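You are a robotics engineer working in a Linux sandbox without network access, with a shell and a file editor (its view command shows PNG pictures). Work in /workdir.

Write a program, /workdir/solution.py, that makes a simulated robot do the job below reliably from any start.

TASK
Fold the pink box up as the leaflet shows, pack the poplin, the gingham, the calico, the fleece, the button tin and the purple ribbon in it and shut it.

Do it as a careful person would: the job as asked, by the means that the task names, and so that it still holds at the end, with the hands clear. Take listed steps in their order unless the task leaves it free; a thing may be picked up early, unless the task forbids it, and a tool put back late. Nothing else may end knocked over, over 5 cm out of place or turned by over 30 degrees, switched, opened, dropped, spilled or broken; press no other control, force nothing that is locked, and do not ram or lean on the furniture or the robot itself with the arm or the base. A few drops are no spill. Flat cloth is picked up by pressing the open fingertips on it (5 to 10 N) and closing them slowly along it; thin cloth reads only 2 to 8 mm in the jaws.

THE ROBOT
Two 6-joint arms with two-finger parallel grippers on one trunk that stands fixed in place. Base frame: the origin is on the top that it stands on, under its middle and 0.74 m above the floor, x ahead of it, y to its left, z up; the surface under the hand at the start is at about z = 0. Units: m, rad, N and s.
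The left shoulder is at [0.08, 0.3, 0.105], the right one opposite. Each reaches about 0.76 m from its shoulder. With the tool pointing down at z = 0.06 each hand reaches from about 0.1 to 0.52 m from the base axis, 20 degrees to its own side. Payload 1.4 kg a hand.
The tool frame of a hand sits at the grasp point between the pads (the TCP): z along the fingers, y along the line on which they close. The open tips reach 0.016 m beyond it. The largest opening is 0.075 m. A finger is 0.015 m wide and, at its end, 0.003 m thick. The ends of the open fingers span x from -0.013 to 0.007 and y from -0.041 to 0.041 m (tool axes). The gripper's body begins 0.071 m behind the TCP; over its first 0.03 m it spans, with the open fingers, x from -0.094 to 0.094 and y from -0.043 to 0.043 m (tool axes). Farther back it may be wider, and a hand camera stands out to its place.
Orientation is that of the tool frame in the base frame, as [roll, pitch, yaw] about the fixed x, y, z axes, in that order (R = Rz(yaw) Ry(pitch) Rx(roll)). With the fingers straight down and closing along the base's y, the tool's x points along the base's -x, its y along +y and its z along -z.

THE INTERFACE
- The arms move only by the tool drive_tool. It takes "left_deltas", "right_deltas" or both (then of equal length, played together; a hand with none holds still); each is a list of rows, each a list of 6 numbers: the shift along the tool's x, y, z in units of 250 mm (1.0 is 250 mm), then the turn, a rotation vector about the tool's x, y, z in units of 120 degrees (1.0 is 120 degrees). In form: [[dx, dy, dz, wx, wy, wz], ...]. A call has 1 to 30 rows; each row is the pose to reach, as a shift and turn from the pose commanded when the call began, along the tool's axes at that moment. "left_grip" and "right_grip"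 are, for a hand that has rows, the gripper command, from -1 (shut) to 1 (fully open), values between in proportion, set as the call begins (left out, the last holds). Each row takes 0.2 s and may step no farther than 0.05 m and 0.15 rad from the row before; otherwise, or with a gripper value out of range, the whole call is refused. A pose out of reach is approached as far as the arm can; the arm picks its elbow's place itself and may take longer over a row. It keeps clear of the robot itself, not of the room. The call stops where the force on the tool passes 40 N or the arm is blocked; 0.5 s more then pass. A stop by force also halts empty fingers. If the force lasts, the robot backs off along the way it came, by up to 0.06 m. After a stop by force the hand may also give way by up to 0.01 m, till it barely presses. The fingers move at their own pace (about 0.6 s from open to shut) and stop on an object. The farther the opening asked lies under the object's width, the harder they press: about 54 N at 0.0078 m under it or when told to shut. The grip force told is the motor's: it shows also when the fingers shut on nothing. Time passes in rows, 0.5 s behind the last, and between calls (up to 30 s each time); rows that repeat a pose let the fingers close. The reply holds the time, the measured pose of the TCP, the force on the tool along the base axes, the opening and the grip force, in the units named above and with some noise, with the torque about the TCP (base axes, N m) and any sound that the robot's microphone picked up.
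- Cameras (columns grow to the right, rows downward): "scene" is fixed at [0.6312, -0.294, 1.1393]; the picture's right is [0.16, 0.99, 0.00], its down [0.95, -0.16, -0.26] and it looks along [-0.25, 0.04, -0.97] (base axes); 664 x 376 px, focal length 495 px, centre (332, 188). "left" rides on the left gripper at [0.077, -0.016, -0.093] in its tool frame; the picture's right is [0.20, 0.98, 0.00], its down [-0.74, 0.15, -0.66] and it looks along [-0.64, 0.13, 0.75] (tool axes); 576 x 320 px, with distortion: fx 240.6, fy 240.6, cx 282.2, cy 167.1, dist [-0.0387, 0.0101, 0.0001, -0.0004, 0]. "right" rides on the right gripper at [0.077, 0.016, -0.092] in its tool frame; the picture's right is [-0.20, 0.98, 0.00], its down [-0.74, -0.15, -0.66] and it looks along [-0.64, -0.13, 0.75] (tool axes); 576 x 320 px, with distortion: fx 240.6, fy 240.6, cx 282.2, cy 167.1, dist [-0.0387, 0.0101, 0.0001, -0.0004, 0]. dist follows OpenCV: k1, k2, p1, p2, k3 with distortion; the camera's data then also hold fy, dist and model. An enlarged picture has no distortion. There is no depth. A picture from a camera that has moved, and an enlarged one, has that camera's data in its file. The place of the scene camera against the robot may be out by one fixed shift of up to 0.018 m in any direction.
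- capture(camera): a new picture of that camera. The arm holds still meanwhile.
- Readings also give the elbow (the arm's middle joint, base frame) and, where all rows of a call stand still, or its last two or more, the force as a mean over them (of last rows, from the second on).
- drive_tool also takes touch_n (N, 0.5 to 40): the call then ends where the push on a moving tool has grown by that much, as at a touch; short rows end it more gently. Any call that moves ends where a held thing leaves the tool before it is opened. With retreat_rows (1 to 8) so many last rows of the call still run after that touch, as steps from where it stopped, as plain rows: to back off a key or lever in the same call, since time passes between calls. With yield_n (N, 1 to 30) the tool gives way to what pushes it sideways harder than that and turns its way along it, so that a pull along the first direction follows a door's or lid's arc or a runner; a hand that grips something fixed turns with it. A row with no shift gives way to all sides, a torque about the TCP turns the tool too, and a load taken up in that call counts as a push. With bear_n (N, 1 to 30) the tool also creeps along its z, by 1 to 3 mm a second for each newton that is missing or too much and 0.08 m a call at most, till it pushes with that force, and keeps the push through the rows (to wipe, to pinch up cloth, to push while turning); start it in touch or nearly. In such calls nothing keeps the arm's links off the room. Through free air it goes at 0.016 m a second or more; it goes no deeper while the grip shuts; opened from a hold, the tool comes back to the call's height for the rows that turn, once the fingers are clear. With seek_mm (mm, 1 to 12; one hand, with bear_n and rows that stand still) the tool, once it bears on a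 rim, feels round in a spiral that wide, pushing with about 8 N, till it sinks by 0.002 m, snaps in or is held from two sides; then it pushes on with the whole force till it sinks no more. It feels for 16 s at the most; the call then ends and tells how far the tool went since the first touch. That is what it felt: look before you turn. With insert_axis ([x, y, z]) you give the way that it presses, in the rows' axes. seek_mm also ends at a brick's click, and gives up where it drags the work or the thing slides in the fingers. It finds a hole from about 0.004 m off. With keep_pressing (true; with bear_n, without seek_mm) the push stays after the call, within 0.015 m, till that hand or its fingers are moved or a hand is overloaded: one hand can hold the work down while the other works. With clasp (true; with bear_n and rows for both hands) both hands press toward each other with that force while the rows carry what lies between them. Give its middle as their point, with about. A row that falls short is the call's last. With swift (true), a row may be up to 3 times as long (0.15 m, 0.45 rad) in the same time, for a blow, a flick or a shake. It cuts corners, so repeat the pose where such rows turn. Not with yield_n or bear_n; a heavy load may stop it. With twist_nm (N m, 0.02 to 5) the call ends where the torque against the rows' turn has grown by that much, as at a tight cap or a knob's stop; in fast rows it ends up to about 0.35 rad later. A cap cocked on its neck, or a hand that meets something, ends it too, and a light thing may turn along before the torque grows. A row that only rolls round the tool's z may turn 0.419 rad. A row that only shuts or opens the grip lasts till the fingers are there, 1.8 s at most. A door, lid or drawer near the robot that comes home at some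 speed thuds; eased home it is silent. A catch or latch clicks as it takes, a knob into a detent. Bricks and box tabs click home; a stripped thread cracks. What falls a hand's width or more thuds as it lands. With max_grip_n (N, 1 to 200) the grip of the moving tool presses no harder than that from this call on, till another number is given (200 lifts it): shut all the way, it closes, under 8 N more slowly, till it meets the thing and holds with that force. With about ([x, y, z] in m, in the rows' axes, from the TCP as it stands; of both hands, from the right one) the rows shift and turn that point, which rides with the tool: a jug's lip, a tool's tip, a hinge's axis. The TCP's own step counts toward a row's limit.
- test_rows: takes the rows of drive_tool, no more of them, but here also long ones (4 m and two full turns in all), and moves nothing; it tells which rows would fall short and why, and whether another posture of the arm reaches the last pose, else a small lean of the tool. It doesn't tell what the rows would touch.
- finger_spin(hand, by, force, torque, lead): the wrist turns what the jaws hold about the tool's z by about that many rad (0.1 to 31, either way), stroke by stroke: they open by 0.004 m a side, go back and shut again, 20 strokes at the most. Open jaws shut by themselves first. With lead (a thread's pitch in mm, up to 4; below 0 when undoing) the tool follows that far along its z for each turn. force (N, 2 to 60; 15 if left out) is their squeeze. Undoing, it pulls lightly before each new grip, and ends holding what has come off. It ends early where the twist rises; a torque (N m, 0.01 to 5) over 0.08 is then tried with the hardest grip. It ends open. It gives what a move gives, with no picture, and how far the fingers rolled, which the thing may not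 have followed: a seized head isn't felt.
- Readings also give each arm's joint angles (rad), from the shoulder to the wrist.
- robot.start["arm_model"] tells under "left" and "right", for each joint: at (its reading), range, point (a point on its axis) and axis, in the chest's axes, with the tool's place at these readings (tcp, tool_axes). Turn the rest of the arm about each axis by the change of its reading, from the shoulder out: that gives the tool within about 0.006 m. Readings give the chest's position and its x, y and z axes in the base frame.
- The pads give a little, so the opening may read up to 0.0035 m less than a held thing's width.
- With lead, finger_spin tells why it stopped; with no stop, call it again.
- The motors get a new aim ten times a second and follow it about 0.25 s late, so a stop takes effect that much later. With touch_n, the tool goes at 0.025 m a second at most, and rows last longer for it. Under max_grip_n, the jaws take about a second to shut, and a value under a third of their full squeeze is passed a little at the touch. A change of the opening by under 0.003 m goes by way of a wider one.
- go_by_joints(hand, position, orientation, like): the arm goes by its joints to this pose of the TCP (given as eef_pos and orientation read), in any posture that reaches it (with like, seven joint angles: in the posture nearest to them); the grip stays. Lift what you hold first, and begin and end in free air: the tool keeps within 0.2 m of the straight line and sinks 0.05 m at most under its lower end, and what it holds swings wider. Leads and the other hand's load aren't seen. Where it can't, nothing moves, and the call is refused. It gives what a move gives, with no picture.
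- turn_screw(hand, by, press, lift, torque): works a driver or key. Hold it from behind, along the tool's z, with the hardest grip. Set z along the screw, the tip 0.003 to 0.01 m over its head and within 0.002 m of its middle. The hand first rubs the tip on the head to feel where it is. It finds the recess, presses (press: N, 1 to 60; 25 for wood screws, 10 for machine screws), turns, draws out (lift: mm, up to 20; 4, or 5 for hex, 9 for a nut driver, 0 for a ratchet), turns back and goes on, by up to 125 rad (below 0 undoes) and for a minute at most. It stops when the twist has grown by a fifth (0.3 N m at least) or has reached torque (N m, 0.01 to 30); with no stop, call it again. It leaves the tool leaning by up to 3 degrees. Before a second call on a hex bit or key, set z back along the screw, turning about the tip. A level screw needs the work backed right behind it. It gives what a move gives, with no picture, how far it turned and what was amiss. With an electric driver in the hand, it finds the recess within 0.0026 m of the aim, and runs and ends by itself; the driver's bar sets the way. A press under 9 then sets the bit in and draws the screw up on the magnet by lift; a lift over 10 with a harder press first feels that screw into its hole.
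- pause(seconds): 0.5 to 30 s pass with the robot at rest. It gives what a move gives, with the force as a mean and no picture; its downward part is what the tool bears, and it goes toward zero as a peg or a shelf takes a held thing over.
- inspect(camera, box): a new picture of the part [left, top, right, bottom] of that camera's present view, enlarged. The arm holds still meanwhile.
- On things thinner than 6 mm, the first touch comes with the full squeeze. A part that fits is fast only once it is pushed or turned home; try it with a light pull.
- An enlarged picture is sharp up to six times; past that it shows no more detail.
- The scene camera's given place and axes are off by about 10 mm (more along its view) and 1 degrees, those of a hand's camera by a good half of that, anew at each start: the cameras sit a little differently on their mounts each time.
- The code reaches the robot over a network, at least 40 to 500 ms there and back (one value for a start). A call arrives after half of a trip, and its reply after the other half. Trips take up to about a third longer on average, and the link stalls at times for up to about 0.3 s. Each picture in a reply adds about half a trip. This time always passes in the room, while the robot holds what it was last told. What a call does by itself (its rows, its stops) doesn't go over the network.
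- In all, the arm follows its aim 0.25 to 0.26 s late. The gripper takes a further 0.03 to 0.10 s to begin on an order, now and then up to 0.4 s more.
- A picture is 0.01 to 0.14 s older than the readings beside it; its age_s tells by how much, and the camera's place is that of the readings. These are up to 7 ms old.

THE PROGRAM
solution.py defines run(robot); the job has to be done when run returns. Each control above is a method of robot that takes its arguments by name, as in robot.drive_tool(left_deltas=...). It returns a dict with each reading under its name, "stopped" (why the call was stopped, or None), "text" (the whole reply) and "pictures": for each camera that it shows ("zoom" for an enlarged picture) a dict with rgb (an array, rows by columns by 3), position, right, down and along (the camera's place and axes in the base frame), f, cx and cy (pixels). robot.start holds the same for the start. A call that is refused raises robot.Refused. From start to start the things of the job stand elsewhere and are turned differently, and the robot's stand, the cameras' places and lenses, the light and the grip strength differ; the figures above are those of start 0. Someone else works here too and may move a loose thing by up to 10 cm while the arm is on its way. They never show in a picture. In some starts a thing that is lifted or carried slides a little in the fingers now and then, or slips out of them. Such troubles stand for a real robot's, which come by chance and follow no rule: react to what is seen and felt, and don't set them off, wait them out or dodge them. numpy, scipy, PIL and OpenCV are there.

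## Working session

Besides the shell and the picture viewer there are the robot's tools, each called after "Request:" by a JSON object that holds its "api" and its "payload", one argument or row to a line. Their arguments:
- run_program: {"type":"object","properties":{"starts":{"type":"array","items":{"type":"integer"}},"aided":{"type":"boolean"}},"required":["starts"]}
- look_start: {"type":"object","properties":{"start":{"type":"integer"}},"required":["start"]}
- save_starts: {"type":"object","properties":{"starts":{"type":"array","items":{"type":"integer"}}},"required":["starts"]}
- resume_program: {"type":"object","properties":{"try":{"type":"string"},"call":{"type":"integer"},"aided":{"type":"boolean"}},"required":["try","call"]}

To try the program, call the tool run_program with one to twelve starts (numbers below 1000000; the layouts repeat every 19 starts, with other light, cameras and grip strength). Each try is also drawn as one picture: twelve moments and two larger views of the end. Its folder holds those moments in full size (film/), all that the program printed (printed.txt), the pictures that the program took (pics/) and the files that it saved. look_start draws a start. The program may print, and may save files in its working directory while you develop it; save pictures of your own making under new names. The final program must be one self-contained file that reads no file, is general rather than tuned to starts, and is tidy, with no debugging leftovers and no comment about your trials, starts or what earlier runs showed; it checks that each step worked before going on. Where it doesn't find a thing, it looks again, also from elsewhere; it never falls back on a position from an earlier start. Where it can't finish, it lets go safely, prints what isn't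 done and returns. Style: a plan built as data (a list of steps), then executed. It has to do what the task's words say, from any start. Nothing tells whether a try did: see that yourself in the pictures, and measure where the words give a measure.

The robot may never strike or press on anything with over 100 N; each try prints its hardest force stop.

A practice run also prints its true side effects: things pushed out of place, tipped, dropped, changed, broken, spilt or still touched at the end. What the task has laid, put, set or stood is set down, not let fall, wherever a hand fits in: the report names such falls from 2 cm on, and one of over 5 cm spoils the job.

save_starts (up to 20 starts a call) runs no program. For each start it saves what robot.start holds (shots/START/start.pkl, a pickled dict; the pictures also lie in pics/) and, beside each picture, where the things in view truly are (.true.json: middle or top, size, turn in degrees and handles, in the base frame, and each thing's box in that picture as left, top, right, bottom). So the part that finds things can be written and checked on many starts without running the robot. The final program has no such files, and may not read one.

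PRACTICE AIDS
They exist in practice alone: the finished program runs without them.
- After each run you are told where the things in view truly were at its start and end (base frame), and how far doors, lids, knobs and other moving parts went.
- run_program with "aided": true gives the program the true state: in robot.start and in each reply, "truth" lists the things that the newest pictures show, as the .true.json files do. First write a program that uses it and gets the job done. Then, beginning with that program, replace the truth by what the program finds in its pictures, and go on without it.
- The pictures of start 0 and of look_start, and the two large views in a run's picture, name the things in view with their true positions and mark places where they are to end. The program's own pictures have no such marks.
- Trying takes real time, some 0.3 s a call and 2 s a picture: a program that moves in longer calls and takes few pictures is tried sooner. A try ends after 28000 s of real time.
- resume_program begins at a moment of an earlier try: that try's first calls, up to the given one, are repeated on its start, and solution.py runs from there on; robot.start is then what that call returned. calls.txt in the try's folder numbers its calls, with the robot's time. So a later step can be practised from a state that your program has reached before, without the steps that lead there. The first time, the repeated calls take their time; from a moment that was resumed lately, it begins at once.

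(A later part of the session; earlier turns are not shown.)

```bash
cd /workdir && cat src/c_picture.py src/d_box.py
```

```text
# ---------------------------------------------------------------- pictures

def sample(image, pixels):
    return map_coordinates(image, [pixels[..., 1], pixels[..., 0]], order=1, mode="nearest")


def blur(image, sigma):
    return cv2.GaussianBlur(image, (0, 0), sigma)


def grow(mask, size):
    return cv2.dilate(mask.astype(np.uint8), np.ones((size, size), np.uint8)) > 0


class Picture:
    """A picture freed of distortion, its camera's pose, and what its colours tell."""

    def __init__(self, data):
        self.f, self.centre = data["f"], vec(data["cx"], data["cy"]) - 0.5
        left, _, right = np.linalg.svd(np.c_[data["right"], data["down"], data["along"]])
        self.camera = pose(data["position"], left @ right)
        self.joints = None
        rgb = np.asarray(data["rgb"], np.float32)
        if data.get("dist") is not None:
            lens = lambda fy: vec((self.f, 0, self.centre[0]), (0, fy, self.centre[1]), (0, 0, 1))
            rgb = cv2.undistort(rgb, lens(data["fy"]), vec(*data["dist"]), None, lens(self.f))
        self.rgb = rgb
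        r, g, b = cv2.split(blur(rgb, 0.8))
        total = r + g + b + 30
        self.light = np.log(total)
        self.rosy = r + b - 2 * g
        self.pink = (self.rosy > 0.05 * total) & (r > b)
        self.green = (g - r > 0.035 * total) & (g >= b)
        smooth = cv2.blur(rgb, (5, 5))
        top, colour = smooth.max(2), np.ptp(smooth, axis=2)
        overhead = self.camera[2, 3] > 0.7
        robot = ((top < 125) & (colour < 14)) | (overhead & (colour < 0.13 * top))
        self.hidden = np.float32(grow(~grow(~robot, 5), 11 if overhead else 15))
        self.evidence = (2 * np.float32(self.pink) - 1) * (1 - self.hidden)

    def project(self, points):
        """The pixels of the points, and their depths."""
        local = apply(inv(self.camera), points)
        depth = np.maximum(local[..., 2], 1e-3)
        return self.centre + self.f * local[..., :2] / depth[..., None], depth

    def rays(self, pixels):
        local = np.concatenate([(pixels - self.centre) / self.f, np.ones_like(pixels[..., :1])], -1)
        return local @ self.camera[:3, :3].T

    def shows(self, pixels):
        inside = ((pixels > 4) & (pixels < vec(*self.light.shape[::-1]) - 5)).all(-1)
        return inside & (sample(self.hidden, pixels) < 0.5)

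    def from_above(self, image, corner, size, cell, height=0.0):
        """The image laid on a level plane: columns along x and rows along y, from that corner."""
        corners = vec((0, 0), (1, 0), (1, 1), (0, 1)) * size
        pixels = self.project(np.c_[corner + corners * cell, [height] * 4])[0]
        warp = cv2.getPerspectiveTransform(np.float32(pixels), np.float32(corners))
        return cv2.warpPerspective(np.float32(image), warp, tuple(size))


# ---------------------------------------------------------------- the box
# The box's frame: the origin under the middle of its floor, x to its right, y toward the lid, z up.

CARD = 3 * MM
BALANCE = mm(0, 50, 0)


def mirrored(half):
    return half + [(-x, y) for x, y in half[::-1]]


def panel_table():
    """name: (parent, a point of the crease, the way the panel runs from it, outline), flat and in mm."""
    table = {
        "floor": (None, (0, 0), (0, 1), mirrored([(101.5, -71.6), (101.5, 71.6)])),
        "front wall": ("floor", (0, -71.6), (0, -1), mirrored([(103, -110.6), (103, -71.6)])),
        "wall top": ("front wall", (0, -110.6), (0, -1), mirrored([(99, -117.2), (99, -110.6)])),
        "inner wall": ("wall top", (0, -117.2), (0, -1), mirrored(
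            [(38.8, -154), (38.8, -156.8), (73.5, -156.8), (73.5, -154), (95.8, -154), (98.8, -117.2)])),
        "back wall": ("floor", (0, 71.6), (0, 1), mirrored([(102, 71.6), (102, 110.3)])),
        "lid": ("back wall", (0, 110.3), (0, 1), mirrored([(97.4, 110.3), (97.4, 243.4)])),
        "flap": ("lid", (0, 243.4), (0, 1), mirrored([(92.6, 243.4), (80.2, 275.4)])),
    }
    for side, s in (("left", -1), ("right", 1)):
        for name, parent, point, way, outline in (
                ("side", "floor", (101.5, 0), (1, 0), [(101.5, -68.2), (140.7, -68.2), (140.7, 68.2), (101.5, 68.2)]),
                ("front ear", f"{side} side", (122, -68.2), (0, -1),
                 [(105.2, -68.2), (105.2, -117.6), (129, -117.6), (138.8, -98.4), (138.8, -68.2)]),
                ("back ear", f"{side} side", (122, 68.2), (0, 1),
                 [(138.8, 68.2), (138.8, 95.4), (128.6, 115.4), (105.2, 115.4), (105.2, 68.2)]),
                ("wing", "lid", (96.8, 180), (1, 0), [(96.8, 119), (109.4, 124), (116.4, 131), (122.3, 140.2),
                                                      (128.1, 152), (128.1, 225.6), (96.8, 238.7)])):
            table[f"{side} {name}"] = (parent, (s * point[0], point[1]), (s * way[0], way[1]),
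                                       [(s * x, y) for x, y in outline[::s]])
    return table


class Panel:
    def __init__(self, name, parent, point, way, outline):
        self.name, self.parent = name, parent
        self.crease = mm(*point, 1.5)
        self.way = vec(*way, 0)
        self.axis = np.cross(self.way, Z)
        self.outline = mm(*[(x, y, 1.5) for x, y in outline])
        rim, along = [], []
        for a, b in zip(self.outline, np.roll(self.outline, -1, 0)):
            length = norm(b - a)
            for d in np.linspace(3 * MM, length - 3 * MM, int(length / (5 * MM))) if length > 9 * MM else []:
                rim.append(a + d * unit(b - a))
                along.append(unit(b - a))
        self.rim, self.along = np.array(rim), np.array(along)


PANELS = {name: Panel(name, *entry) for name, entry in panel_table().items()}


def lineage(name):
    return [] if name is None else [name] + lineage(PANELS[name].parent)


def in_front(camera, corners):
    """The part of a polygon that lies in front of a camera."""
    depth = apply(inv(camera), corners)[:, 2] - 0.02
    if depth.min() > 0:
        return corners
    kept = []
    for a, b, da, db in zip(corners, np.roll(corners, -1, 0), depth, np.roll(depth, -1)):
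        kept += [a] * int(da > 0) + ([a + (b - a) * da / (da - db)] if da * db < 0 else [])
    return np.array(kept)


@dataclass
class Matches:
    """Points of the box's outline, each with the plane through the camera of the edge seen near it."""
    panels: np.ndarray
    points: np.ndarray
    planes: np.ndarray
    due: int


class Box:
    """Where the box is believed to lie, and how far each crease is folded."""

    def __init__(self, T, angles=None):
        self.T = T
        self.angles = dict(angles or dict.fromkeys(PANELS, 0.0))

    def changed(self, angles):
        return Box(self.T, {**self.angles, **angles})

    def at(self, T):
        return Box(T, self.angles)

    def tipped(self, crease, angle):
        """The whole box turned about the line of a crease, so that the floor rises from it."""
        return self.at(self.T @ turned(PANELS[crease].crease, -PANELS[crease].axis * angle))

    @property
    def lid_angle(self):
        return self.angles["back wall"] + self.angles["lid"]

    def rim(self):
        frames = self.frames()
        return np.vstack([apply(frames[name], panel.rim) for name, panel in PANELS.items()])

    def frames(self):
        """For each panel, the motion from its place in the flat blank to where it is."""
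        frames = {None: self.T}
        for name, panel in PANELS.items():
            frames[name] = frames[panel.parent] @ turned(panel.crease, panel.axis * self.angles[name])
        return frames

    def cover(self, picture, frames=None):
        """The part of a picture that the box should cover."""
        frames = frames or self.frames()
        mask = np.zeros(picture.light.shape, np.float32)
        for name, panel in PANELS.items():
            for face in (-CARD / 2, CARD / 2):
                corners = in_front(picture.camera, apply(frames[name], panel.outline + face * Z))
                if len(corners) > 2:
                    cv2.fillPoly(mask, [np.int32(16 * picture.project(corners)[0])], 1, shift=4)
        return mask

    def agreement(self, pictures):
        """How many pixels the box would cover that are pink, less those that are not."""
        frames = self.frames()
        return sum(float(np.vdot(picture.evidence, self.cover(picture, frames))) for picture in pictures)

    def outline_matches(self, picture, reach):
        """Look for the box's outline within so many pixels of where it should be."""
        frames = self.frames()
        names = np.concatenate([[name] * len(panel.rim) for name, panel in PANELS.items()])
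        middle = self.rim()
        along = np.vstack([panel.along @ frames[name][:3, :3].T for name, panel in PANELS.items()])
        face = np.vstack([np.tile(frames[name][:3, 2], (len(panel.rim), 1)) for name, panel in PANELS.items()])
        eye = picture.camera[:3, 3]
        out = unit(np.cross(along, middle - eye))
        out *= np.sign((out * np.cross(along, face)).sum(1))[:, None]
        points = middle + face * np.sign((out * face).sum(1))[:, None] * CARD / 2
        pixels, depth = picture.project(points)
        across = unit((out @ picture.camera[:3, :3])[:, :2])
        beside = lambda offsets: pixels[:, None] + offsets[None, :, None] * across[:, None]
        free = sample(self.cover(picture, frames), beside(vec(2, 3.5, 5))).max(1) < 0.5
        offsets = np.arange(-reach - 1, reach + 1.1, 0.5)
        profile = sample(picture.rosy, beside(offsets))
        drop, offsets = profile[:, :-4] - profile[:, 4:], offsets[2:-2]
        best = drop.max(1)
        weight = np.maximum(drop - 0.4 * best[:, None], 0) * (abs(offsets - offsets[drop.argmax(1)][:, None]) < 2.6)
        shift = (weight * offsets).sum(1) / (weight.sum(1) + 1e-9)
        seen = pixels + across * shift[:, None]
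        due = free & picture.shows(pixels) & (depth > 0.03)
        good = due & picture.shows(seen) & (best > 15) & (abs(shift) < reach - 1)
        planes = np.c_[across, -(across * (seen - picture.centre)).sum(1) / picture.f] * (picture.f / depth)[:, None]
        return Matches(names[good], points[good], planes[good], int(due.sum()))

    def stepped(self, x, creases):
        """The box shifted (mm) and turned along its own axes, and with the creases folded further."""
        return Box(self.T @ flat(x[0] * MM, x[1] * MM, x[2]),
                   {**self.angles, **{name: self.angles[name] + d for name, d in zip(creases, x[3:])}})

    def fitted(self, pictures, doubt, moved):
        """The box as the pictures show it, and the share of its outline that they confirm.

        doubt tells by how many degrees each crease may be off, moved by how many mm the whole box.
        """
        creases = list(doubt)
        spread = np.r_[moved, moved, moved / 3, list(doubt.values())]
        x = np.zeros(len(spread))
        for size in (1, 1, 0.5, 0.25, 0.12):
            for i in np.flatnonzero(spread * size > 1):
                trials = [x + np.eye(len(x))[i] * spread[i] * size * k for k in (0, -0.5, 0.5, -1, 1)]
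                x = max(trials, key=lambda t: self.stepped(t, creases).agreement(pictures) - 10 * norm(t / spread) ** 2)
        for reach in (12, 8, 6, 4, 4):
            box = self.stepped(x, creases)
            matches = [box.outline_matches(picture, reach) for picture in pictures]
            rows, errors = map(np.concatenate, zip(*[box.equations(*pair, creases) for pair in zip(pictures, matches)]))
            change = np.zeros(len(x))
            for _ in range(6):
                weights = 0.2 / (1 + ((errors + rows @ change) * 4 / reach) ** 2)
                normal = rows.T @ (weights[:, None] * rows) + np.diag(spread ** -2.0)
                change = -np.linalg.solve(normal, rows.T @ (weights * errors) + x / spread ** 2)
            x = x + change
        share = (abs(errors + rows @ change) < 2).sum() / (20 + sum(found.due for found in matches))
        return self.stepped(x, creases), share

    def searched(self, pictures):
        """The box at the place within 0.14 m at which it covers the pink in the pictures best."""
        box = self
        for shift, turn, count in ((28, 15, 5), (10, 5, 2)):
            steps = range(-count, count + 1)
            box = max((box.at(box.T @ flat(a * shift * MM, b * shift * MM, c * turn))
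                       for a in steps for b in steps for c in steps[1:-1]), key=lambda b: b.agreement(pictures))
        return box

    def equations(self, picture, found, creases):
        """The misfit of each matched point in pixels, and how it changes with each number of stepped()."""
        points, normals = found.points, found.planes @ picture.camera[:3, :3].T
        frames = self.frames()
        columns = [normals @ self.T[:3, :2] * MM, np.cross(points - self.T[:3, 3], normals)[:, 2:] * DEG]
        for name in creases:
            moves = np.isin(found.panels, [other for other in PANELS if name in lineage(other)])
            lever = points - apply(frames[name], PANELS[name].crease)
            columns.append((moves * (np.cross(lever, normals) @ frames[name][:3, :3] @ PANELS[name].axis) * DEG)[:, None])
        return np.hstack(columns), (normals * (points - picture.camera[:3, 3])).sum(1)
```

```bash
cd /workdir && cat src/e_calibrate.py src/f_table.py
```

```text
# ---------------------------------------------------------------- finding the blank, calibrating the arms

MAP_CORNER, MAP_SIZE, MAP_CELL = vec(-0.25, -0.95), np.array([300, 400]), 4 * MM
FINGER_APEX = mm((6.4, 39.3, 15.5), (6.4, -39.3, 15.5))


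def find_blank(scene):
    """The flat blank's pose in the scene camera's picture, and the share of it that shows."""
    evidence = scene.from_above(1.0 * scene.pink - 2.0 * scene.green, MAP_CORNER, MAP_SIZE, MAP_CELL)
    half, middle = 62, mm(0, 60, 0)
    best = (-np.inf, None)
    for yaw in range(0, 360, 2):
        shape = np.zeros((2 * half + 1,) * 2, np.float32)
        for panel in PANELS.values():
            corners = ((panel.outline - middle) @ rot(Z * yaw).T)[:, :2] / MAP_CELL + half
            cv2.fillPoly(shape, [np.int32(16 * corners)], 1, shift=4)
        _, score, _, cell = cv2.minMaxLoc(cv2.matchTemplate(evidence, shape / shape.sum(), cv2.TM_CCORR))
        if score > best[0]:
            best = (score, flat(*(MAP_CORNER + (vec(*cell) + half) * MAP_CELL), yaw) @ pose(-middle))
    return best[1], best[0]


def calibration_poses(arm, T, count):
    """Safe and very different postures from which the hand's camera sees most of the flat blank."""
    rim = apply(T, np.vstack([panel.outline for panel in PANELS.values()]))
    postures = []
    for x, y, z, yaw, roll, lean in itertools.product(
            (0.27, 0.35, 0.43), rim[:, 1].mean() + vec(-0.16, -0.08, 0, 0.08, 0.16, 0.24), (0.09, 0.14),
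            range(-175, 126, 25), (-40, -20, 0, 20, 40), (-40, -20, 0, 25)):
        P = pose((x, y, z), rot(Z * yaw) @ rot(-Y * lean) @ rot(X * roll) @ DOWN)
        local = apply(inv(P @ arm.mount), rim)
        u, v = (local[:, :2] / np.maximum(local[:, 2:], 1e-3)).T
        hull = apply(P, HAND_HULL)
        shown = np.mean((abs(u) < 1.1) & (v > -0.65) & (v < 0.3))
        if shown > 0.35 and (hull.min(0) > (0.19, -0.65, 0.055)).all() and arm.slack(P) > 0.08:
            postures.append((-shown, *arm.joints(P)))
    if len(postures) < count:
        raise Failed("the blank cannot be looked at from enough sides")
    postures = np.array(sorted(postures))[:8 * count, 1:]
    chosen = [postures[norm(postures - postures.mean(0)).argmax()]]
    while len(chosen) < count:
        chosen.append(postures[norm(postures[:, None] - chosen).min(1).argmax()])
    tour = [arm.joints(arm.goal)]
    while chosen:
        tour.append(chosen.pop(norm(chosen - tour[-1]).argmin()))
    return [arm.true_pose(q) for q in tour[1:]]


def roughly_placed(pictures, T):
    """The blank's pose, shifted to where one hand's pictures agree with it best."""
    for size in (20, 7):
        T = max((pose(size * mm(a, b, 0)) @ T for a in range(-2, 3) for b in range(-2, 3)),
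                key=lambda P: Box(P).agreement(pictures))
    return T


def camera_over_blank(picture, T):
    """The camera's pose in the flat blank's frame, and a matrix that weighs errors of that pose."""
    blank = Box(np.eye(4))
    guess = inv(T) @ picture.camera

    def agreement(camera):
        picture.camera = camera
        return blank.agreement([picture])

    for size in (3, 1):
        guess = max((guess @ pose(R=rot(size * vec(a, b, 0))) for a in range(-2, 3) for b in range(-2, 3)), key=agreement)
    picture.camera = guess
    for reach in (20, 14, 10, 6, 4, 4):
        found = blank.outline_matches(picture, reach)
        if len(found.points) < 70:
            return None
        local = apply(inv(picture.camera), found.points)
        fit = least_squares(lambda x: (apply(inv(pose(x[:3] * MM, rot(x[3:]))), local) * found.planes).sum(1),
                            np.zeros(6), loss="cauchy", f_scale=reach / 5)
        picture.camera = picture.camera @ pose(fit.x[:3] * MM, rot(fit.x[3:]))
    if np.mean(abs(fit.fun) < 0.7) < 0.8:
        return None
    spread = 0.25 * np.linalg.inv(fit.jac.T @ fit.jac + 1e-6 * np.eye(6)) + np.diag([0.4 ** 2] * 3 + [0.12 ** 2] * 3)
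    return picture.camera, np.linalg.cholesky(np.linalg.inv(spread)).T


def scene_camera(picture, T):
    """The scene camera's pose, corrected so that it sees the flat blank where the hands found it."""
    blank = Box(find_blank(picture)[0]).fitted([picture], {}, 5)[0]
    given = picture.camera = T @ inv(blank.T) @ picture.camera
    found = Box(T).outline_matches(picture, 4)
    moved = lambda x: pose(x[:3] * MM) @ turned(T[:3, 3], x[3:]) @ given
    misfit = lambda x: np.r_[(apply(inv(moved(x)), found.points) * found.planes).sum(1), x / vec(10, 10, 30, 1, 1, 1)]
    return moved(least_squares(misfit, np.zeros(6), loss="cauchy", f_scale=0.5).x)


def finger_apexes(pictures, mount):
    """The pixels of the two open fingertips, which stand still in all pictures of a hand's camera."""
    light = np.exp(np.percentile([picture.light for picture in pictures], 70, axis=0))
    local = apply(inv(mount), FINGER_APEX)
    apexes = []
    for u, v in np.int32(pictures[0].centre + pictures[0].f * local[:, :2] / local[:, 2:]):
        patch = cv2.resize(light[v - 40:v + 50, u - 45:u + 45], None, fx=4, fy=4, interpolation=cv2.INTER_CUBIC)
        labels = cv2.connectedComponents(np.uint8(patch < (np.percentile(patch, 3) + np.median(patch)) / 2))[1]
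        rows, columns = np.nonzero(labels == np.bincount(labels[labels > 0]).argmax())
        apexes.append(vec(u - 45, v - 40) + vec(columns[rows < rows.min() + 12].mean(), rows.min()) / 4 - 0.375)
    return np.array(apexes)


def fit_arm(arm, pictures, T):
    """Fit the arm's base, joint offsets and camera mount to its pictures of the flat blank, lying at T."""
    apexes = finger_apexes(pictures, arm.mount)
    rough = roughly_placed(pictures, T)
    sights = [(picture.joints + arm.sag(picture.joints), camera_over_blank(picture, rough)) for picture in pictures]
    sights = [(q, inv(T @ found[0]), found[1]) for q, found in sights if found]
    if len(sights) < 0.6 * len(pictures):
        raise Failed(f"the {arm.side} camera does not find the blank")
    spread = vec(30, 30, 8, 0.5, 1.5, 3, 0.01, 0.7, 0.7, 3, 3, 3, 8, 8, 8, 0.5, 0.5, 0.5)

    def unpack(x):
        return (pose(x[:3] * MM) @ turned(T[:3, 3], x[3:6]), x[6:12] * DEG,
                pose(x[12:15] * MM) @ arm.mount @ pose(R=rot(x[15:])))

    def misfit(x):
        base, offset, mount = unpack(x)
        errors = [(weight, seen @ base @ arm.chain(q + offset)[2] @ mount) for q, seen, weight in sights]
        local = apply(inv(mount), FINGER_APEX)
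        tips = pictures[0].centre + pictures[0].f * local[:, :2] / local[:, 2:] - apexes
        return np.concatenate([weight @ np.r_[E[:3, 3] / MM, rotvec(E[:3, :3])] for weight, E in errors]
                              + [tips.ravel() / 0.6, x / spread])

    fit = least_squares(misfit, np.zeros(18), x_scale=spread)
    fit = least_squares(misfit, fit.x, x_scale=spread, loss="cauchy", f_scale=2.5)
    if np.mean(abs(fit.fun) < 3) < 0.85:
        raise Failed(f"the {arm.side} camera's pictures of the blank disagree")
    arm.base, arm.offset, arm.mount = unpack(fit.x)
    arm.goal = arm.true_pose(arm.solve(arm.command))
    for picture in pictures:
        picture.camera = arm.true_pose(picture.joints) @ arm.mount
    return fit


# ---------------------------------------------------------------- the table

def smoothed(mask, gaps, specks):
    """A mask without gaps and without specks narrower than so many cells."""
    return grow(~grow(~grow(mask, gaps), gaps + specks - 1), specks)


class Table:
    """Where the green mat has been seen bare, and where the table ends ahead of the robot."""

    def __init__(self, foot):
        steps = np.stack(np.meshgrid(*map(np.arange, MAP_SIZE)), -1)
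        self.cells = np.dstack([MAP_CORNER + steps * MAP_CELL, np.zeros(steps.shape[:2])])
        self.foot = foot
        self.bare = norm((self.cells - foot) * LEVEL) < 0.11
        self.edge = self.clearance = None

    def update(self, pictures, box):
        under_box = np.zeros(self.bare.shape, np.uint8)
        for name, frame in box.frames().items():
            if name and frame[2, 2] > 0.99:
                corners = (apply(frame, PANELS[name].outline)[:, :2] - MAP_CORNER) / MAP_CELL
                cv2.fillPoly(under_box, [np.int32(16 * corners)], 1, shift=4)
        for picture in pictures:
            if picture.green.any():
                pixels, depth = picture.project(self.cells)
                steep = picture.camera[2, 3] > 0.4 * norm(self.cells - picture.camera[:3, 3])
                mat = picture.green & (picture.light < np.median(picture.light[picture.green]) + 0.25)
                seen = (depth > 0.05) & steep & picture.shows(pixels) & (sample(np.float32(mat), pixels) > 0.5)
                self.bare |= smoothed(seen | grow(under_box, 3), 3, 13)
        bare = smoothed(self.bare, 7, 1)
        ahead = abs(self.cells[:, 0, 1] - self.foot[1]) < 0.25
        self.edge = self.edge or np.median((self.cells[..., 0] * bare)[ahead].max(1))
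        free = bare | (self.cells[..., 0] > self.edge - 0.03)
        inside, outside = (cv2.distanceTransform(np.uint8(mask), cv2.DIST_L2, 5) for mask in (free, ~free))
        self.clearance = (inside - outside) * MAP_CELL

    def room_at(self, points):
        return sample(self.clearance, (points[..., :2] - MAP_CORNER) / MAP_CELL)

    def clearing(self, boxes, touches=()):
        """The least shift that keeps the boxes on the table and clear of other things, and the touches in reach."""
        shifts = mm(*itertools.product(range(-120, 121, 5), range(-200, 151, 5), [0]))
        crowding, trouble = np.zeros((2, len(shifts)))
        for box in boxes:
            rim = box.rim()
            crowding = np.maximum(crowding, 0.018 - self.room_at(rim[rim[:, 2] < 0.025][::2] + shifts[:, None]).min(1))
            trouble = np.maximum(trouble, (apply(box.T, BALANCE) + shifts)[:, 0] - (self.edge - 0.045))
        for point in touches:
            near_foot = 0.23 - norm((point + shifts - self.foot) * LEVEL)
            trouble = np.max([trouble, near_foot, (point + shifts)[:, 0] - (self.edge - 0.05)], 0)
        return shifts[(norm(shifts * (3, 1, 0)) + 10 * crowding + 30 * trouble).argmin()]

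    def clear_place(self, box):
        return pose(self.clearing([box])) @ box.T

    def way(self, box, goal, share=1):
        """Clear poses that lead the box to a goal, or that share of the way toward it."""
        return [box.T] + [self.clear_place(box.at(between(box.T, goal, t))) for t in np.linspace(0, share, 7)[1:]]
```

```bash
cd /workdir && cat src/g_folding.py src/h_shutting.py
```

```text
# ---------------------------------------------------------------- ways to move and fold the box
# Each planner yields the ways in which a hand could do a thing, the most wanted first.

FLOOR_SPOTS = mm((0, 50, 3), (0, -10, 3), (-50, 20, 3))
WING_SPOTS = mm((-112, 184, 3), (112, 184, 3))
LEANS = (0, 5, -5, 10, -10, 15, -15, 20, -20, 25, -25, 30, -30, 35, -35, 40, -40)


@dataclass
class Pinch:
    """Come with open jaws, shut them at work[0], do the work, dwell, come back, let go and leave."""
    approach: list
    work: list
    back: list
    retreat: list
    result: Box
    gap: float = 24
    dwell: float = 0

    def __iter__(self):
        return iter(self.approach + self.work + self.back)


@dataclass
class Strokes:
    """Poses that a hand takes one by one, each with an opening of the jaws."""
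    steps: list

    def __iter__(self):
        return (T for T, _ in self.steps)


def ease(arm, way):
    return min(arm.slack(T) for T in way)


def easiest(arm, ways, enough=0.08):
    """The first way that the arm follows with ease, or else the one that suits it best."""
    best, most = None, 0.01
    for way in ways:
        slack = ease(arm, way)
        if slack > enough:
            return way
        if slack > most:
            best, most = way, slack
    if best is None:
        raise Failed(f"the work is out of the {arm.side} arm's reach")
    return best


def set_by(angle):
    """Where a crease comes to rest after it has been bent to an angle."""
    return 0.7 * (angle - 24)


def moved_along(box, T, *shift):
    return pose(box.T[:3, :3] @ mm(*shift)) @ T


def on_panel(box, name, along, depth, lean, flip):
    """The hand with a panel between its pads, the tips depth mm from the crease and along mm along it."""
    panel = PANELS[name]
    R = axes_along(-panel.way, flip * panel.axis) @ rot(-Y * lean)
    return box.frames()[name] @ tip_at(panel.crease + (along * panel.axis + depth * panel.way) * MM, R)


def on_ear(box, name, height, lean, flip):
    """The hand from above with an upright ear between its pads, the tips height mm over the floor."""
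    ear = PANELS[name]
    side = PANELS[ear.parent]
    R = axes_along(-side.way - ear.way * np.tan(lean * DEG), -flip * ear.way)
    return box.frames()[name] @ tip_at(vec(side.crease[0], *ear.crease[1:]) + (side.way * height + ear.way * 37) * MM, R)


def swivel(box, spot, angle):
    """The flat blank's way as a spot of it is dragged round: friction makes it turn about a point beyond its middle."""
    lever = (spot - BALANCE) * LEVEL
    pivot = BALANCE - lever * (0.125 / norm(lever)) ** 2
    return [box.T @ turned(pivot, Z * a) for a in np.linspace(0, angle, 6)]


def slides(arm, way, spots, spins, force=8):
    """Press the open fingertips on a spot of the flat blank, and lead it along a way."""
    for spot, spin, lean in itertools.product(spots, spins, (0, 8)):
        poses = [T @ tip_at(spot, rot(Z * spin) @ DOWN @ rot(-Y * lean)) for T in way]
        poses = [between(poses[0], T, 1.2) for T in poses]      # the card trails behind the fingertips
        pulls = [0.45 * unit(B[:3, 3] - A[:3, 3]) for A, B in zip(poses, poses[1:])]
        yield ([raised(poses[0], 40), poses[0], arm.pressing(poses[0], -Z * force)]
               + [arm.pressing(T, (pull - Z) * force) for T, pull in zip(poses, pulls[:1] + pulls)]
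               + [poses[-1], raised(poses[-1], 40)])


def side_lifts(arm, box, name, top=118):
    """Fork a flat side where it hangs over the table's edge, and bend it up."""
    s = PANELS[name].axis[1]
    for lean in range(10, 50, 2):
        def at(angle, depth, lift=1):
            return raised(on_panel(box.changed({name: angle}), name, -40 * s, depth, lean, s), lift)

        yield Pinch([at(40, 28, 30), at(40, 28, 0), at(40, 3, 0)], [at(a, 15) for a in np.linspace(40, top, 9)],
                    [at(a, 15) for a in np.linspace(top, 70, 5)], [at(70, 55)],
                    box.changed({name: set_by(top)}), gap=OPEN, dwell=3)


def carries(arm, box, way):
    """Take the box by a side wall, and lead it along a way just above the table."""
    for lean, name, flip in itertools.product(LEANS, ("left side", "right side"), (1, -1)):
        held = box.changed({name: min(box.angles[name], 86)})

        def at(T, depth=16):
            return on_panel(held.at(T), name, 0, depth, lean, flip)

        yield Pinch([at(way[0], 60), at(way[0])], [at(way[0])] + [raised(at(T), 5) for T in way],
                    [at(way[-1])], [at(way[-1], 60)], box.at(way[-1]), gap=30)


def side_folds(arm, box, name, top=152):
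    """Fold a raised side far over, so that it springs back upright, with its ears a little splayed."""
    start = box.angles[name]
    result = box.changed({name: 88, **{ear: -16 for ear, panel in PANELS.items() if panel.parent == name}})
    for lean in LEANS:
        def at(angle, depth=19):
            return on_panel(box.changed({name: angle}), name, 0, depth, lean, PANELS[name].axis[1])

        yield Pinch([at(start, 55), at(start)], [arm.pressing(at(a), -Z) for a in np.linspace(start, top, 10)],
                    [at(a) for a in np.linspace(top, 92, 6)], [at(92, 55)], result, gap=30, dwell=15)


def ear_folds(arm, box, name, top=150):
    """Turn an ear far in, with its end of the box lifted off the wall that lies under it."""
    start, side = box.angles[name], PANELS[name].parent
    for lean, flip in ((0, 1), (15, -1), (10, -1), (0, -1), (10, 1), (-10, 1)):
        def at(angle, height=15):
            return on_ear(box.changed({name: angle, side: 87}), name, height, lean, flip)

        lift = box.tipped(name, -3).T @ inv(box.T)
        yield Pinch([at(start, 55), at(start)], [at(start)] + [lift @ at(a) for a in np.linspace(start, top, 13)],
                    [at(a) for a in np.linspace(top, 93, 7)[1:]], [at(93, 55)], box.changed({name: 89}), dwell=10)


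def front_wall_bends(arm, box, top=62):
    """Tip the box over its flat front wall, which then stands off the table."""
    def at(angle, height=12):
        held = box.changed({"left front ear": 90, "left side": 88}).tipped("front wall", angle)
        return on_ear(held, "left front ear", height, 10, -1)

    yield Pinch([at(0, 55), at(0)], [arm.pressing(at(a), -Z * min(3, a / 8)) for a in (0, 5, 25, 45, top)],
                [at(a) for a in (40, 25, 10, 0)], [at(0, 55)], box.changed({"front wall": set_by(top)}), dwell=12)


def front_wall_folds(arm, box, top=91):
    start = box.angles["front wall"]

    def at(angle, depth=27):
        return on_panel(box.changed({"front wall": angle}), "front wall", 0, depth, 10, -1)

    steep = at(max(start + 2, 29))[:3, :3]
    approach = [tip_at(apply(at(*place), TIP), steep) for place in ((start, 105), (start, 50), (start + 2, 27))]
    yield Pinch(approach, approach[-1:] + [arm.pressing(at(a), -Z * 1.5) for a in np.linspace(max(start, 40), top, 5)],
                [at(a) for a in (80, 65, 52)], [at(52, 105)], box.changed({"front wall": set_by(top)}), dwell=20)


def wall_top_folds(arm, box, top=84):
    wall, start = box.angles["front wall"], box.angles["wall top"]

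    def at(wall, angle, depth=2):
        return on_panel(box.changed({"front wall": wall, "wall top": angle}), "wall top", 0, depth, 10, -1)

    work = [arm.pressing(at(62, a), -Z * 3) for a in np.linspace(start, top, 4)[1:]]
    yield Pinch([at(wall, start, 60), at(wall, start)], [at(wall, start)] + work, [at(wall, top / 2)],
                [at(wall, top / 2, 60)], box.changed({"wall top": set_by(top)}), dwell=1)


def rolls(arm, box):
    """With the jaws astride the front wall, one finger pushes its end down into the tray and draws it home."""
    def hand(angle):
        return on_panel(box.changed({"front wall": angle}), "front wall", 0, 0, 5, -1)[:3, :3]

    def push(wall, top, inner, slant, force, place, finger):
        frame = box.changed({"front wall": wall, "wall top": top, "inner wall": inner}).frames()["inner wall"]
        return arm.pressing(tip_at(apply(frame, place), hand(slant), finger), -Z * force, finger)

    def draw(y, z, gap, force):
        return arm.pressing(tip_at(apply(box.T, mm(0, y, z)), hand(90), mm(0, -gap / 2, 16)), -Z * force), gap

    wall, top = box.angles["front wall"], box.angles["wall top"]
    end, face = mm(0, -154, 0), mm(0, -144, 0)
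    back, heel, tip = mm(0, -31, 6), mm(0, -28, 16), mm(0, -25, 16)
    first = push(wall, top, 0, 130, 1, end, back)
    over = [push(*row) for row in (
        (wall - 2, 56, 3, 130, 3.5, end, back), (58, 68, 5, 130, 4.5, end, back), (78, 66, 5, 130, 4.5, end, back),
        (92, 66, 5, 120, 4.5, face, heel), (92, 76, 8, 110, 5, face, heel),
        (90, 90, 10, 95, 6, face, tip), (90, 90, 25, 90, 7, face, tip))]
    home = [draw(*row) for row in ((-40, 20, 40, 6), (-40, 10, 38, 6), (-40, 3, 38, 6), (-46, 3, 27, 3),
                                   (-52, 3, 20, 1), (-58, 3, 14, 1), (-63, 3, 9, 1))]
    yield Strokes([(T, 50) for T in [raised(first, 20), raised(first, -4)] + over] + home)


def wall_strokes(arm, box):
    for lean, flip in itertools.product(LEANS, (-1, 1)):
        T = moved_along(box, on_panel(box, "front wall", 0, 14, lean, flip), 0, 3.3, 0)
        yield [raised(T, 45), T, arm.pressing(raised(T, -8), -Z * 13)]


def presses(arm, point, force, jaws):
    """Come from above, and push down on a point with the fingertips, the jaws' line along a direction."""
    for lean, flip in itertools.product(LEANS, (1, -1)):
        T = tip_at(point, axes_along(-Z, flip * np.cross(jaws, Z)) @ rot(Y * lean))
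        yield [raised(T, 45), arm.pressing(T, -Z * 2), arm.pressing(T, -Z * force), T, raised(T, 45)]


def back_wall_bends(arm, box, top=78):
    """Tip the tray over the flat back wall, which then stands off the table with the lid."""
    for flip in (-1, 1):
        def at(angle, depth=15):
            return on_panel(box.changed({"right side": 86}).tipped("back wall", angle), "right side", -20, depth, 15 * flip, flip)

        yield Pinch([at(0, 55), at(0)], [arm.pressing(at(a), -Z * min(2, a / 10)) for a in np.linspace(0, top, 14)],
                    [at(a) for a in np.linspace(top, 0, 14)], [at(0, 55)],
                    box.changed({"back wall": set_by(top)}), gap=30, dwell=10)


def lid_edge_folds(arm, box, name, top, dwell):
    """Fold the flap, with the lid laid on the table for it, or a wing, where it is."""
    start, end = box.angles[name], set_by(top) + 2
    hand, lowered = (start, box.lid_angle) if name == "flap" else (max(start, 33), 0)
    for lean, flip in itertools.product(LEANS, (1, -1)):
        def at(angle, t=0, depth=19):
            return on_panel(box.changed({name: angle}).tipped("back wall", lowered * min(t, 1)), name, 0, depth, lean, flip)

        grasp = at(hand, 0, 19 - 31.5 * (1 - np.cos((hand - start) * DEG)))
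        yield Pinch([at(hand, 0, 55), grasp], [grasp] + [at(hand + (top - hand) * t, 1.3 * t) for t in np.linspace(0, 1, 10)],
                    [at(top + (end - top) * min(1, 1.3 * t), 1 - t) for t in np.linspace(0, 1, 6)], [at(end, 0, 55)],
                    box.changed({name: set_by(top)}), gap=42, dwell=dwell)


# ---------------------------------------------------------------- ways to shut the lid

# The lid's angle and the back wall's, how far from the lid's middle the inner fingertip stands on it (mm),
# the slant of the jaws' line against the lid, and the outer finger's push on the wing (N).
CAGE_ROWS = ((147, 88, 54.8, 25, 0), (147, 86, 45.5, 25, 1.8), (138, 80, 43, 28, 2), (135, 78, 37.6, 31, 2.2),
             (134, 78, 31.2, 33, 2.5), (134, 78, 25.2, 33, 2.8), (145, 82, 25.2, 33, 2.8), (157, 84, 25.2, 33, 2.8),
             (157, 88, 42.6, 30, 0))
# The lid's angle, the opening of the jaws (mm), and the rear fingertip's push on the lid (N).
FLAP_ROWS = ((160, 56, 2), (161, 48, 2), (162, 41, 2), (163, 35, 2), (167, 35, 2.2), (170, 35, 2.2), (169, 45, 0))


@dataclass
class Cage:
    """How one hand stands astride a wing, and what it does from there."""
    lean: float
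    flip: int
    start: np.ndarray
    work: list

    def __iter__(self):
        return iter([raised(self.start, 30)] + self.work[:-1])


def lid_frame(box, angle, wall):
    return box.changed({"back wall": wall, "lid": angle - wall}).frames()["lid"]


def astride(box, lid, s, slant, lean, flip):
    """The orientation of a hand astride a wing, and the corner of the inner fingertip that meets the lid."""
    jaws = flip * lid[:3, :3] @ vec(-s * np.cos(slant * DEG), 0, -np.sin(slant * DEG))
    across = unit(np.cross(jaws, box.T[:3, :3] @ rot(X * lean) @ -Z))
    return np.c_[across, jaws, np.cross(across, jaws)], mm(7 if across @ lid[:3, 2] > 0 else -13, flip * OPEN / 2, 16)


def holds(arm, box):
    """Bear on the front wall from the front, clear of the lid's way."""
    for lean in (30, 35, 40, 45):
        T = box.T @ tip_at(mm(-62, -65, 42.5), rot(X * lean) @ axes_along(-Z, Y), mm(-13, 0, 9))
        yield [T @ pose(mm(0, 0, -40)), T, arm.pressing(T, -Z * 5)]


def cages(arm, box):
    s = -1 if arm.side == "left" else 1
    for lean, flip in itertools.product((0, 10, 20), (-1, 1)):
        def at(angle, wall, x, slant):
            lid = lid_frame(box, angle, wall)
            return tip_at(apply(lid, mm(s * x, 216, 0)), *astride(box, lid, s, slant, lean, flip))

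        work = [arm.pressing(at(*row), -s * push * box.T[:3, 0] - 0.25 * Z, mm(0, -flip * OPEN / 2, 8))
                for *row, push in CAGE_ROWS]
        yield Cage(lean, flip, at(*CAGE_ROWS[0][:4]), work + [arm.within_reach(raised(at(157, 88, 47, 27), 45))])


def swings(arm, box, cage):
    """Hook the inner finger behind the lid's far edge, and draw the lid over till the hand stands astride it."""
    start = box.lid_angle

    def frame(angle):
        return lid_frame(box, angle, min(88, box.angles["back wall"] + 0.55 * (angle - start)))

    for first_lean in range(0, 50, 5):
        def at(angle):
            lid, lean = frame(angle), np.interp(angle, (110, 138), (first_lean, cage.lean))
            R, corner = astride(box, frame(138), 1, 28, lean, cage.flip)
            on_top = np.clip((angle - lean - 85) / 30, 0, 1)
            point = (1 - on_top) * (apply(lid, mm(68, 244, 0)) + R @ TIP) + on_top * apply(lid, mm(63.5, 212, 0))
            return arm.pressing(tip_at(point, R, corner), lid[:3, 2] * 0.7 * min(1, abs(angle - start) / 60))

        yield ([moved_along(box, at(start), 0, 20, up) for up in (55, 0)]
               + [at(angle) for angle in np.linspace(start, 135, 13)] + [arm.pressing(cage.start, -0.6 * Z)])


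def flap_tucks(arm, box):
    """One fingertip bears on the lid while the jaws shut, so that the other draws the flap in."""
    for spin, lean in itertools.product((0, 180), (23, 28, 18)):
        R = box.T[:3, :3] @ rot(X * lean) @ rot(Z * spin) @ DOWN

        def at(angle, gap, force):
            rear = mm(0, np.sign(R[:, 1] @ box.T[:3, 1]) * gap / 2, 16)
            return arm.pressing(tip_at(apply(lid_frame(box, angle, 90), mm(0, 211, 0)), R, rear), -Z * force, rear)

        rows = ((box.lid_angle, 56, 0),) + FLAP_ROWS
        steps = [(at(*row), row[1]) for row in rows]
        yield Strokes([(raised(steps[0][0], 45), 56)] + steps + [(raised(steps[-1][0], 35), 45)])
```

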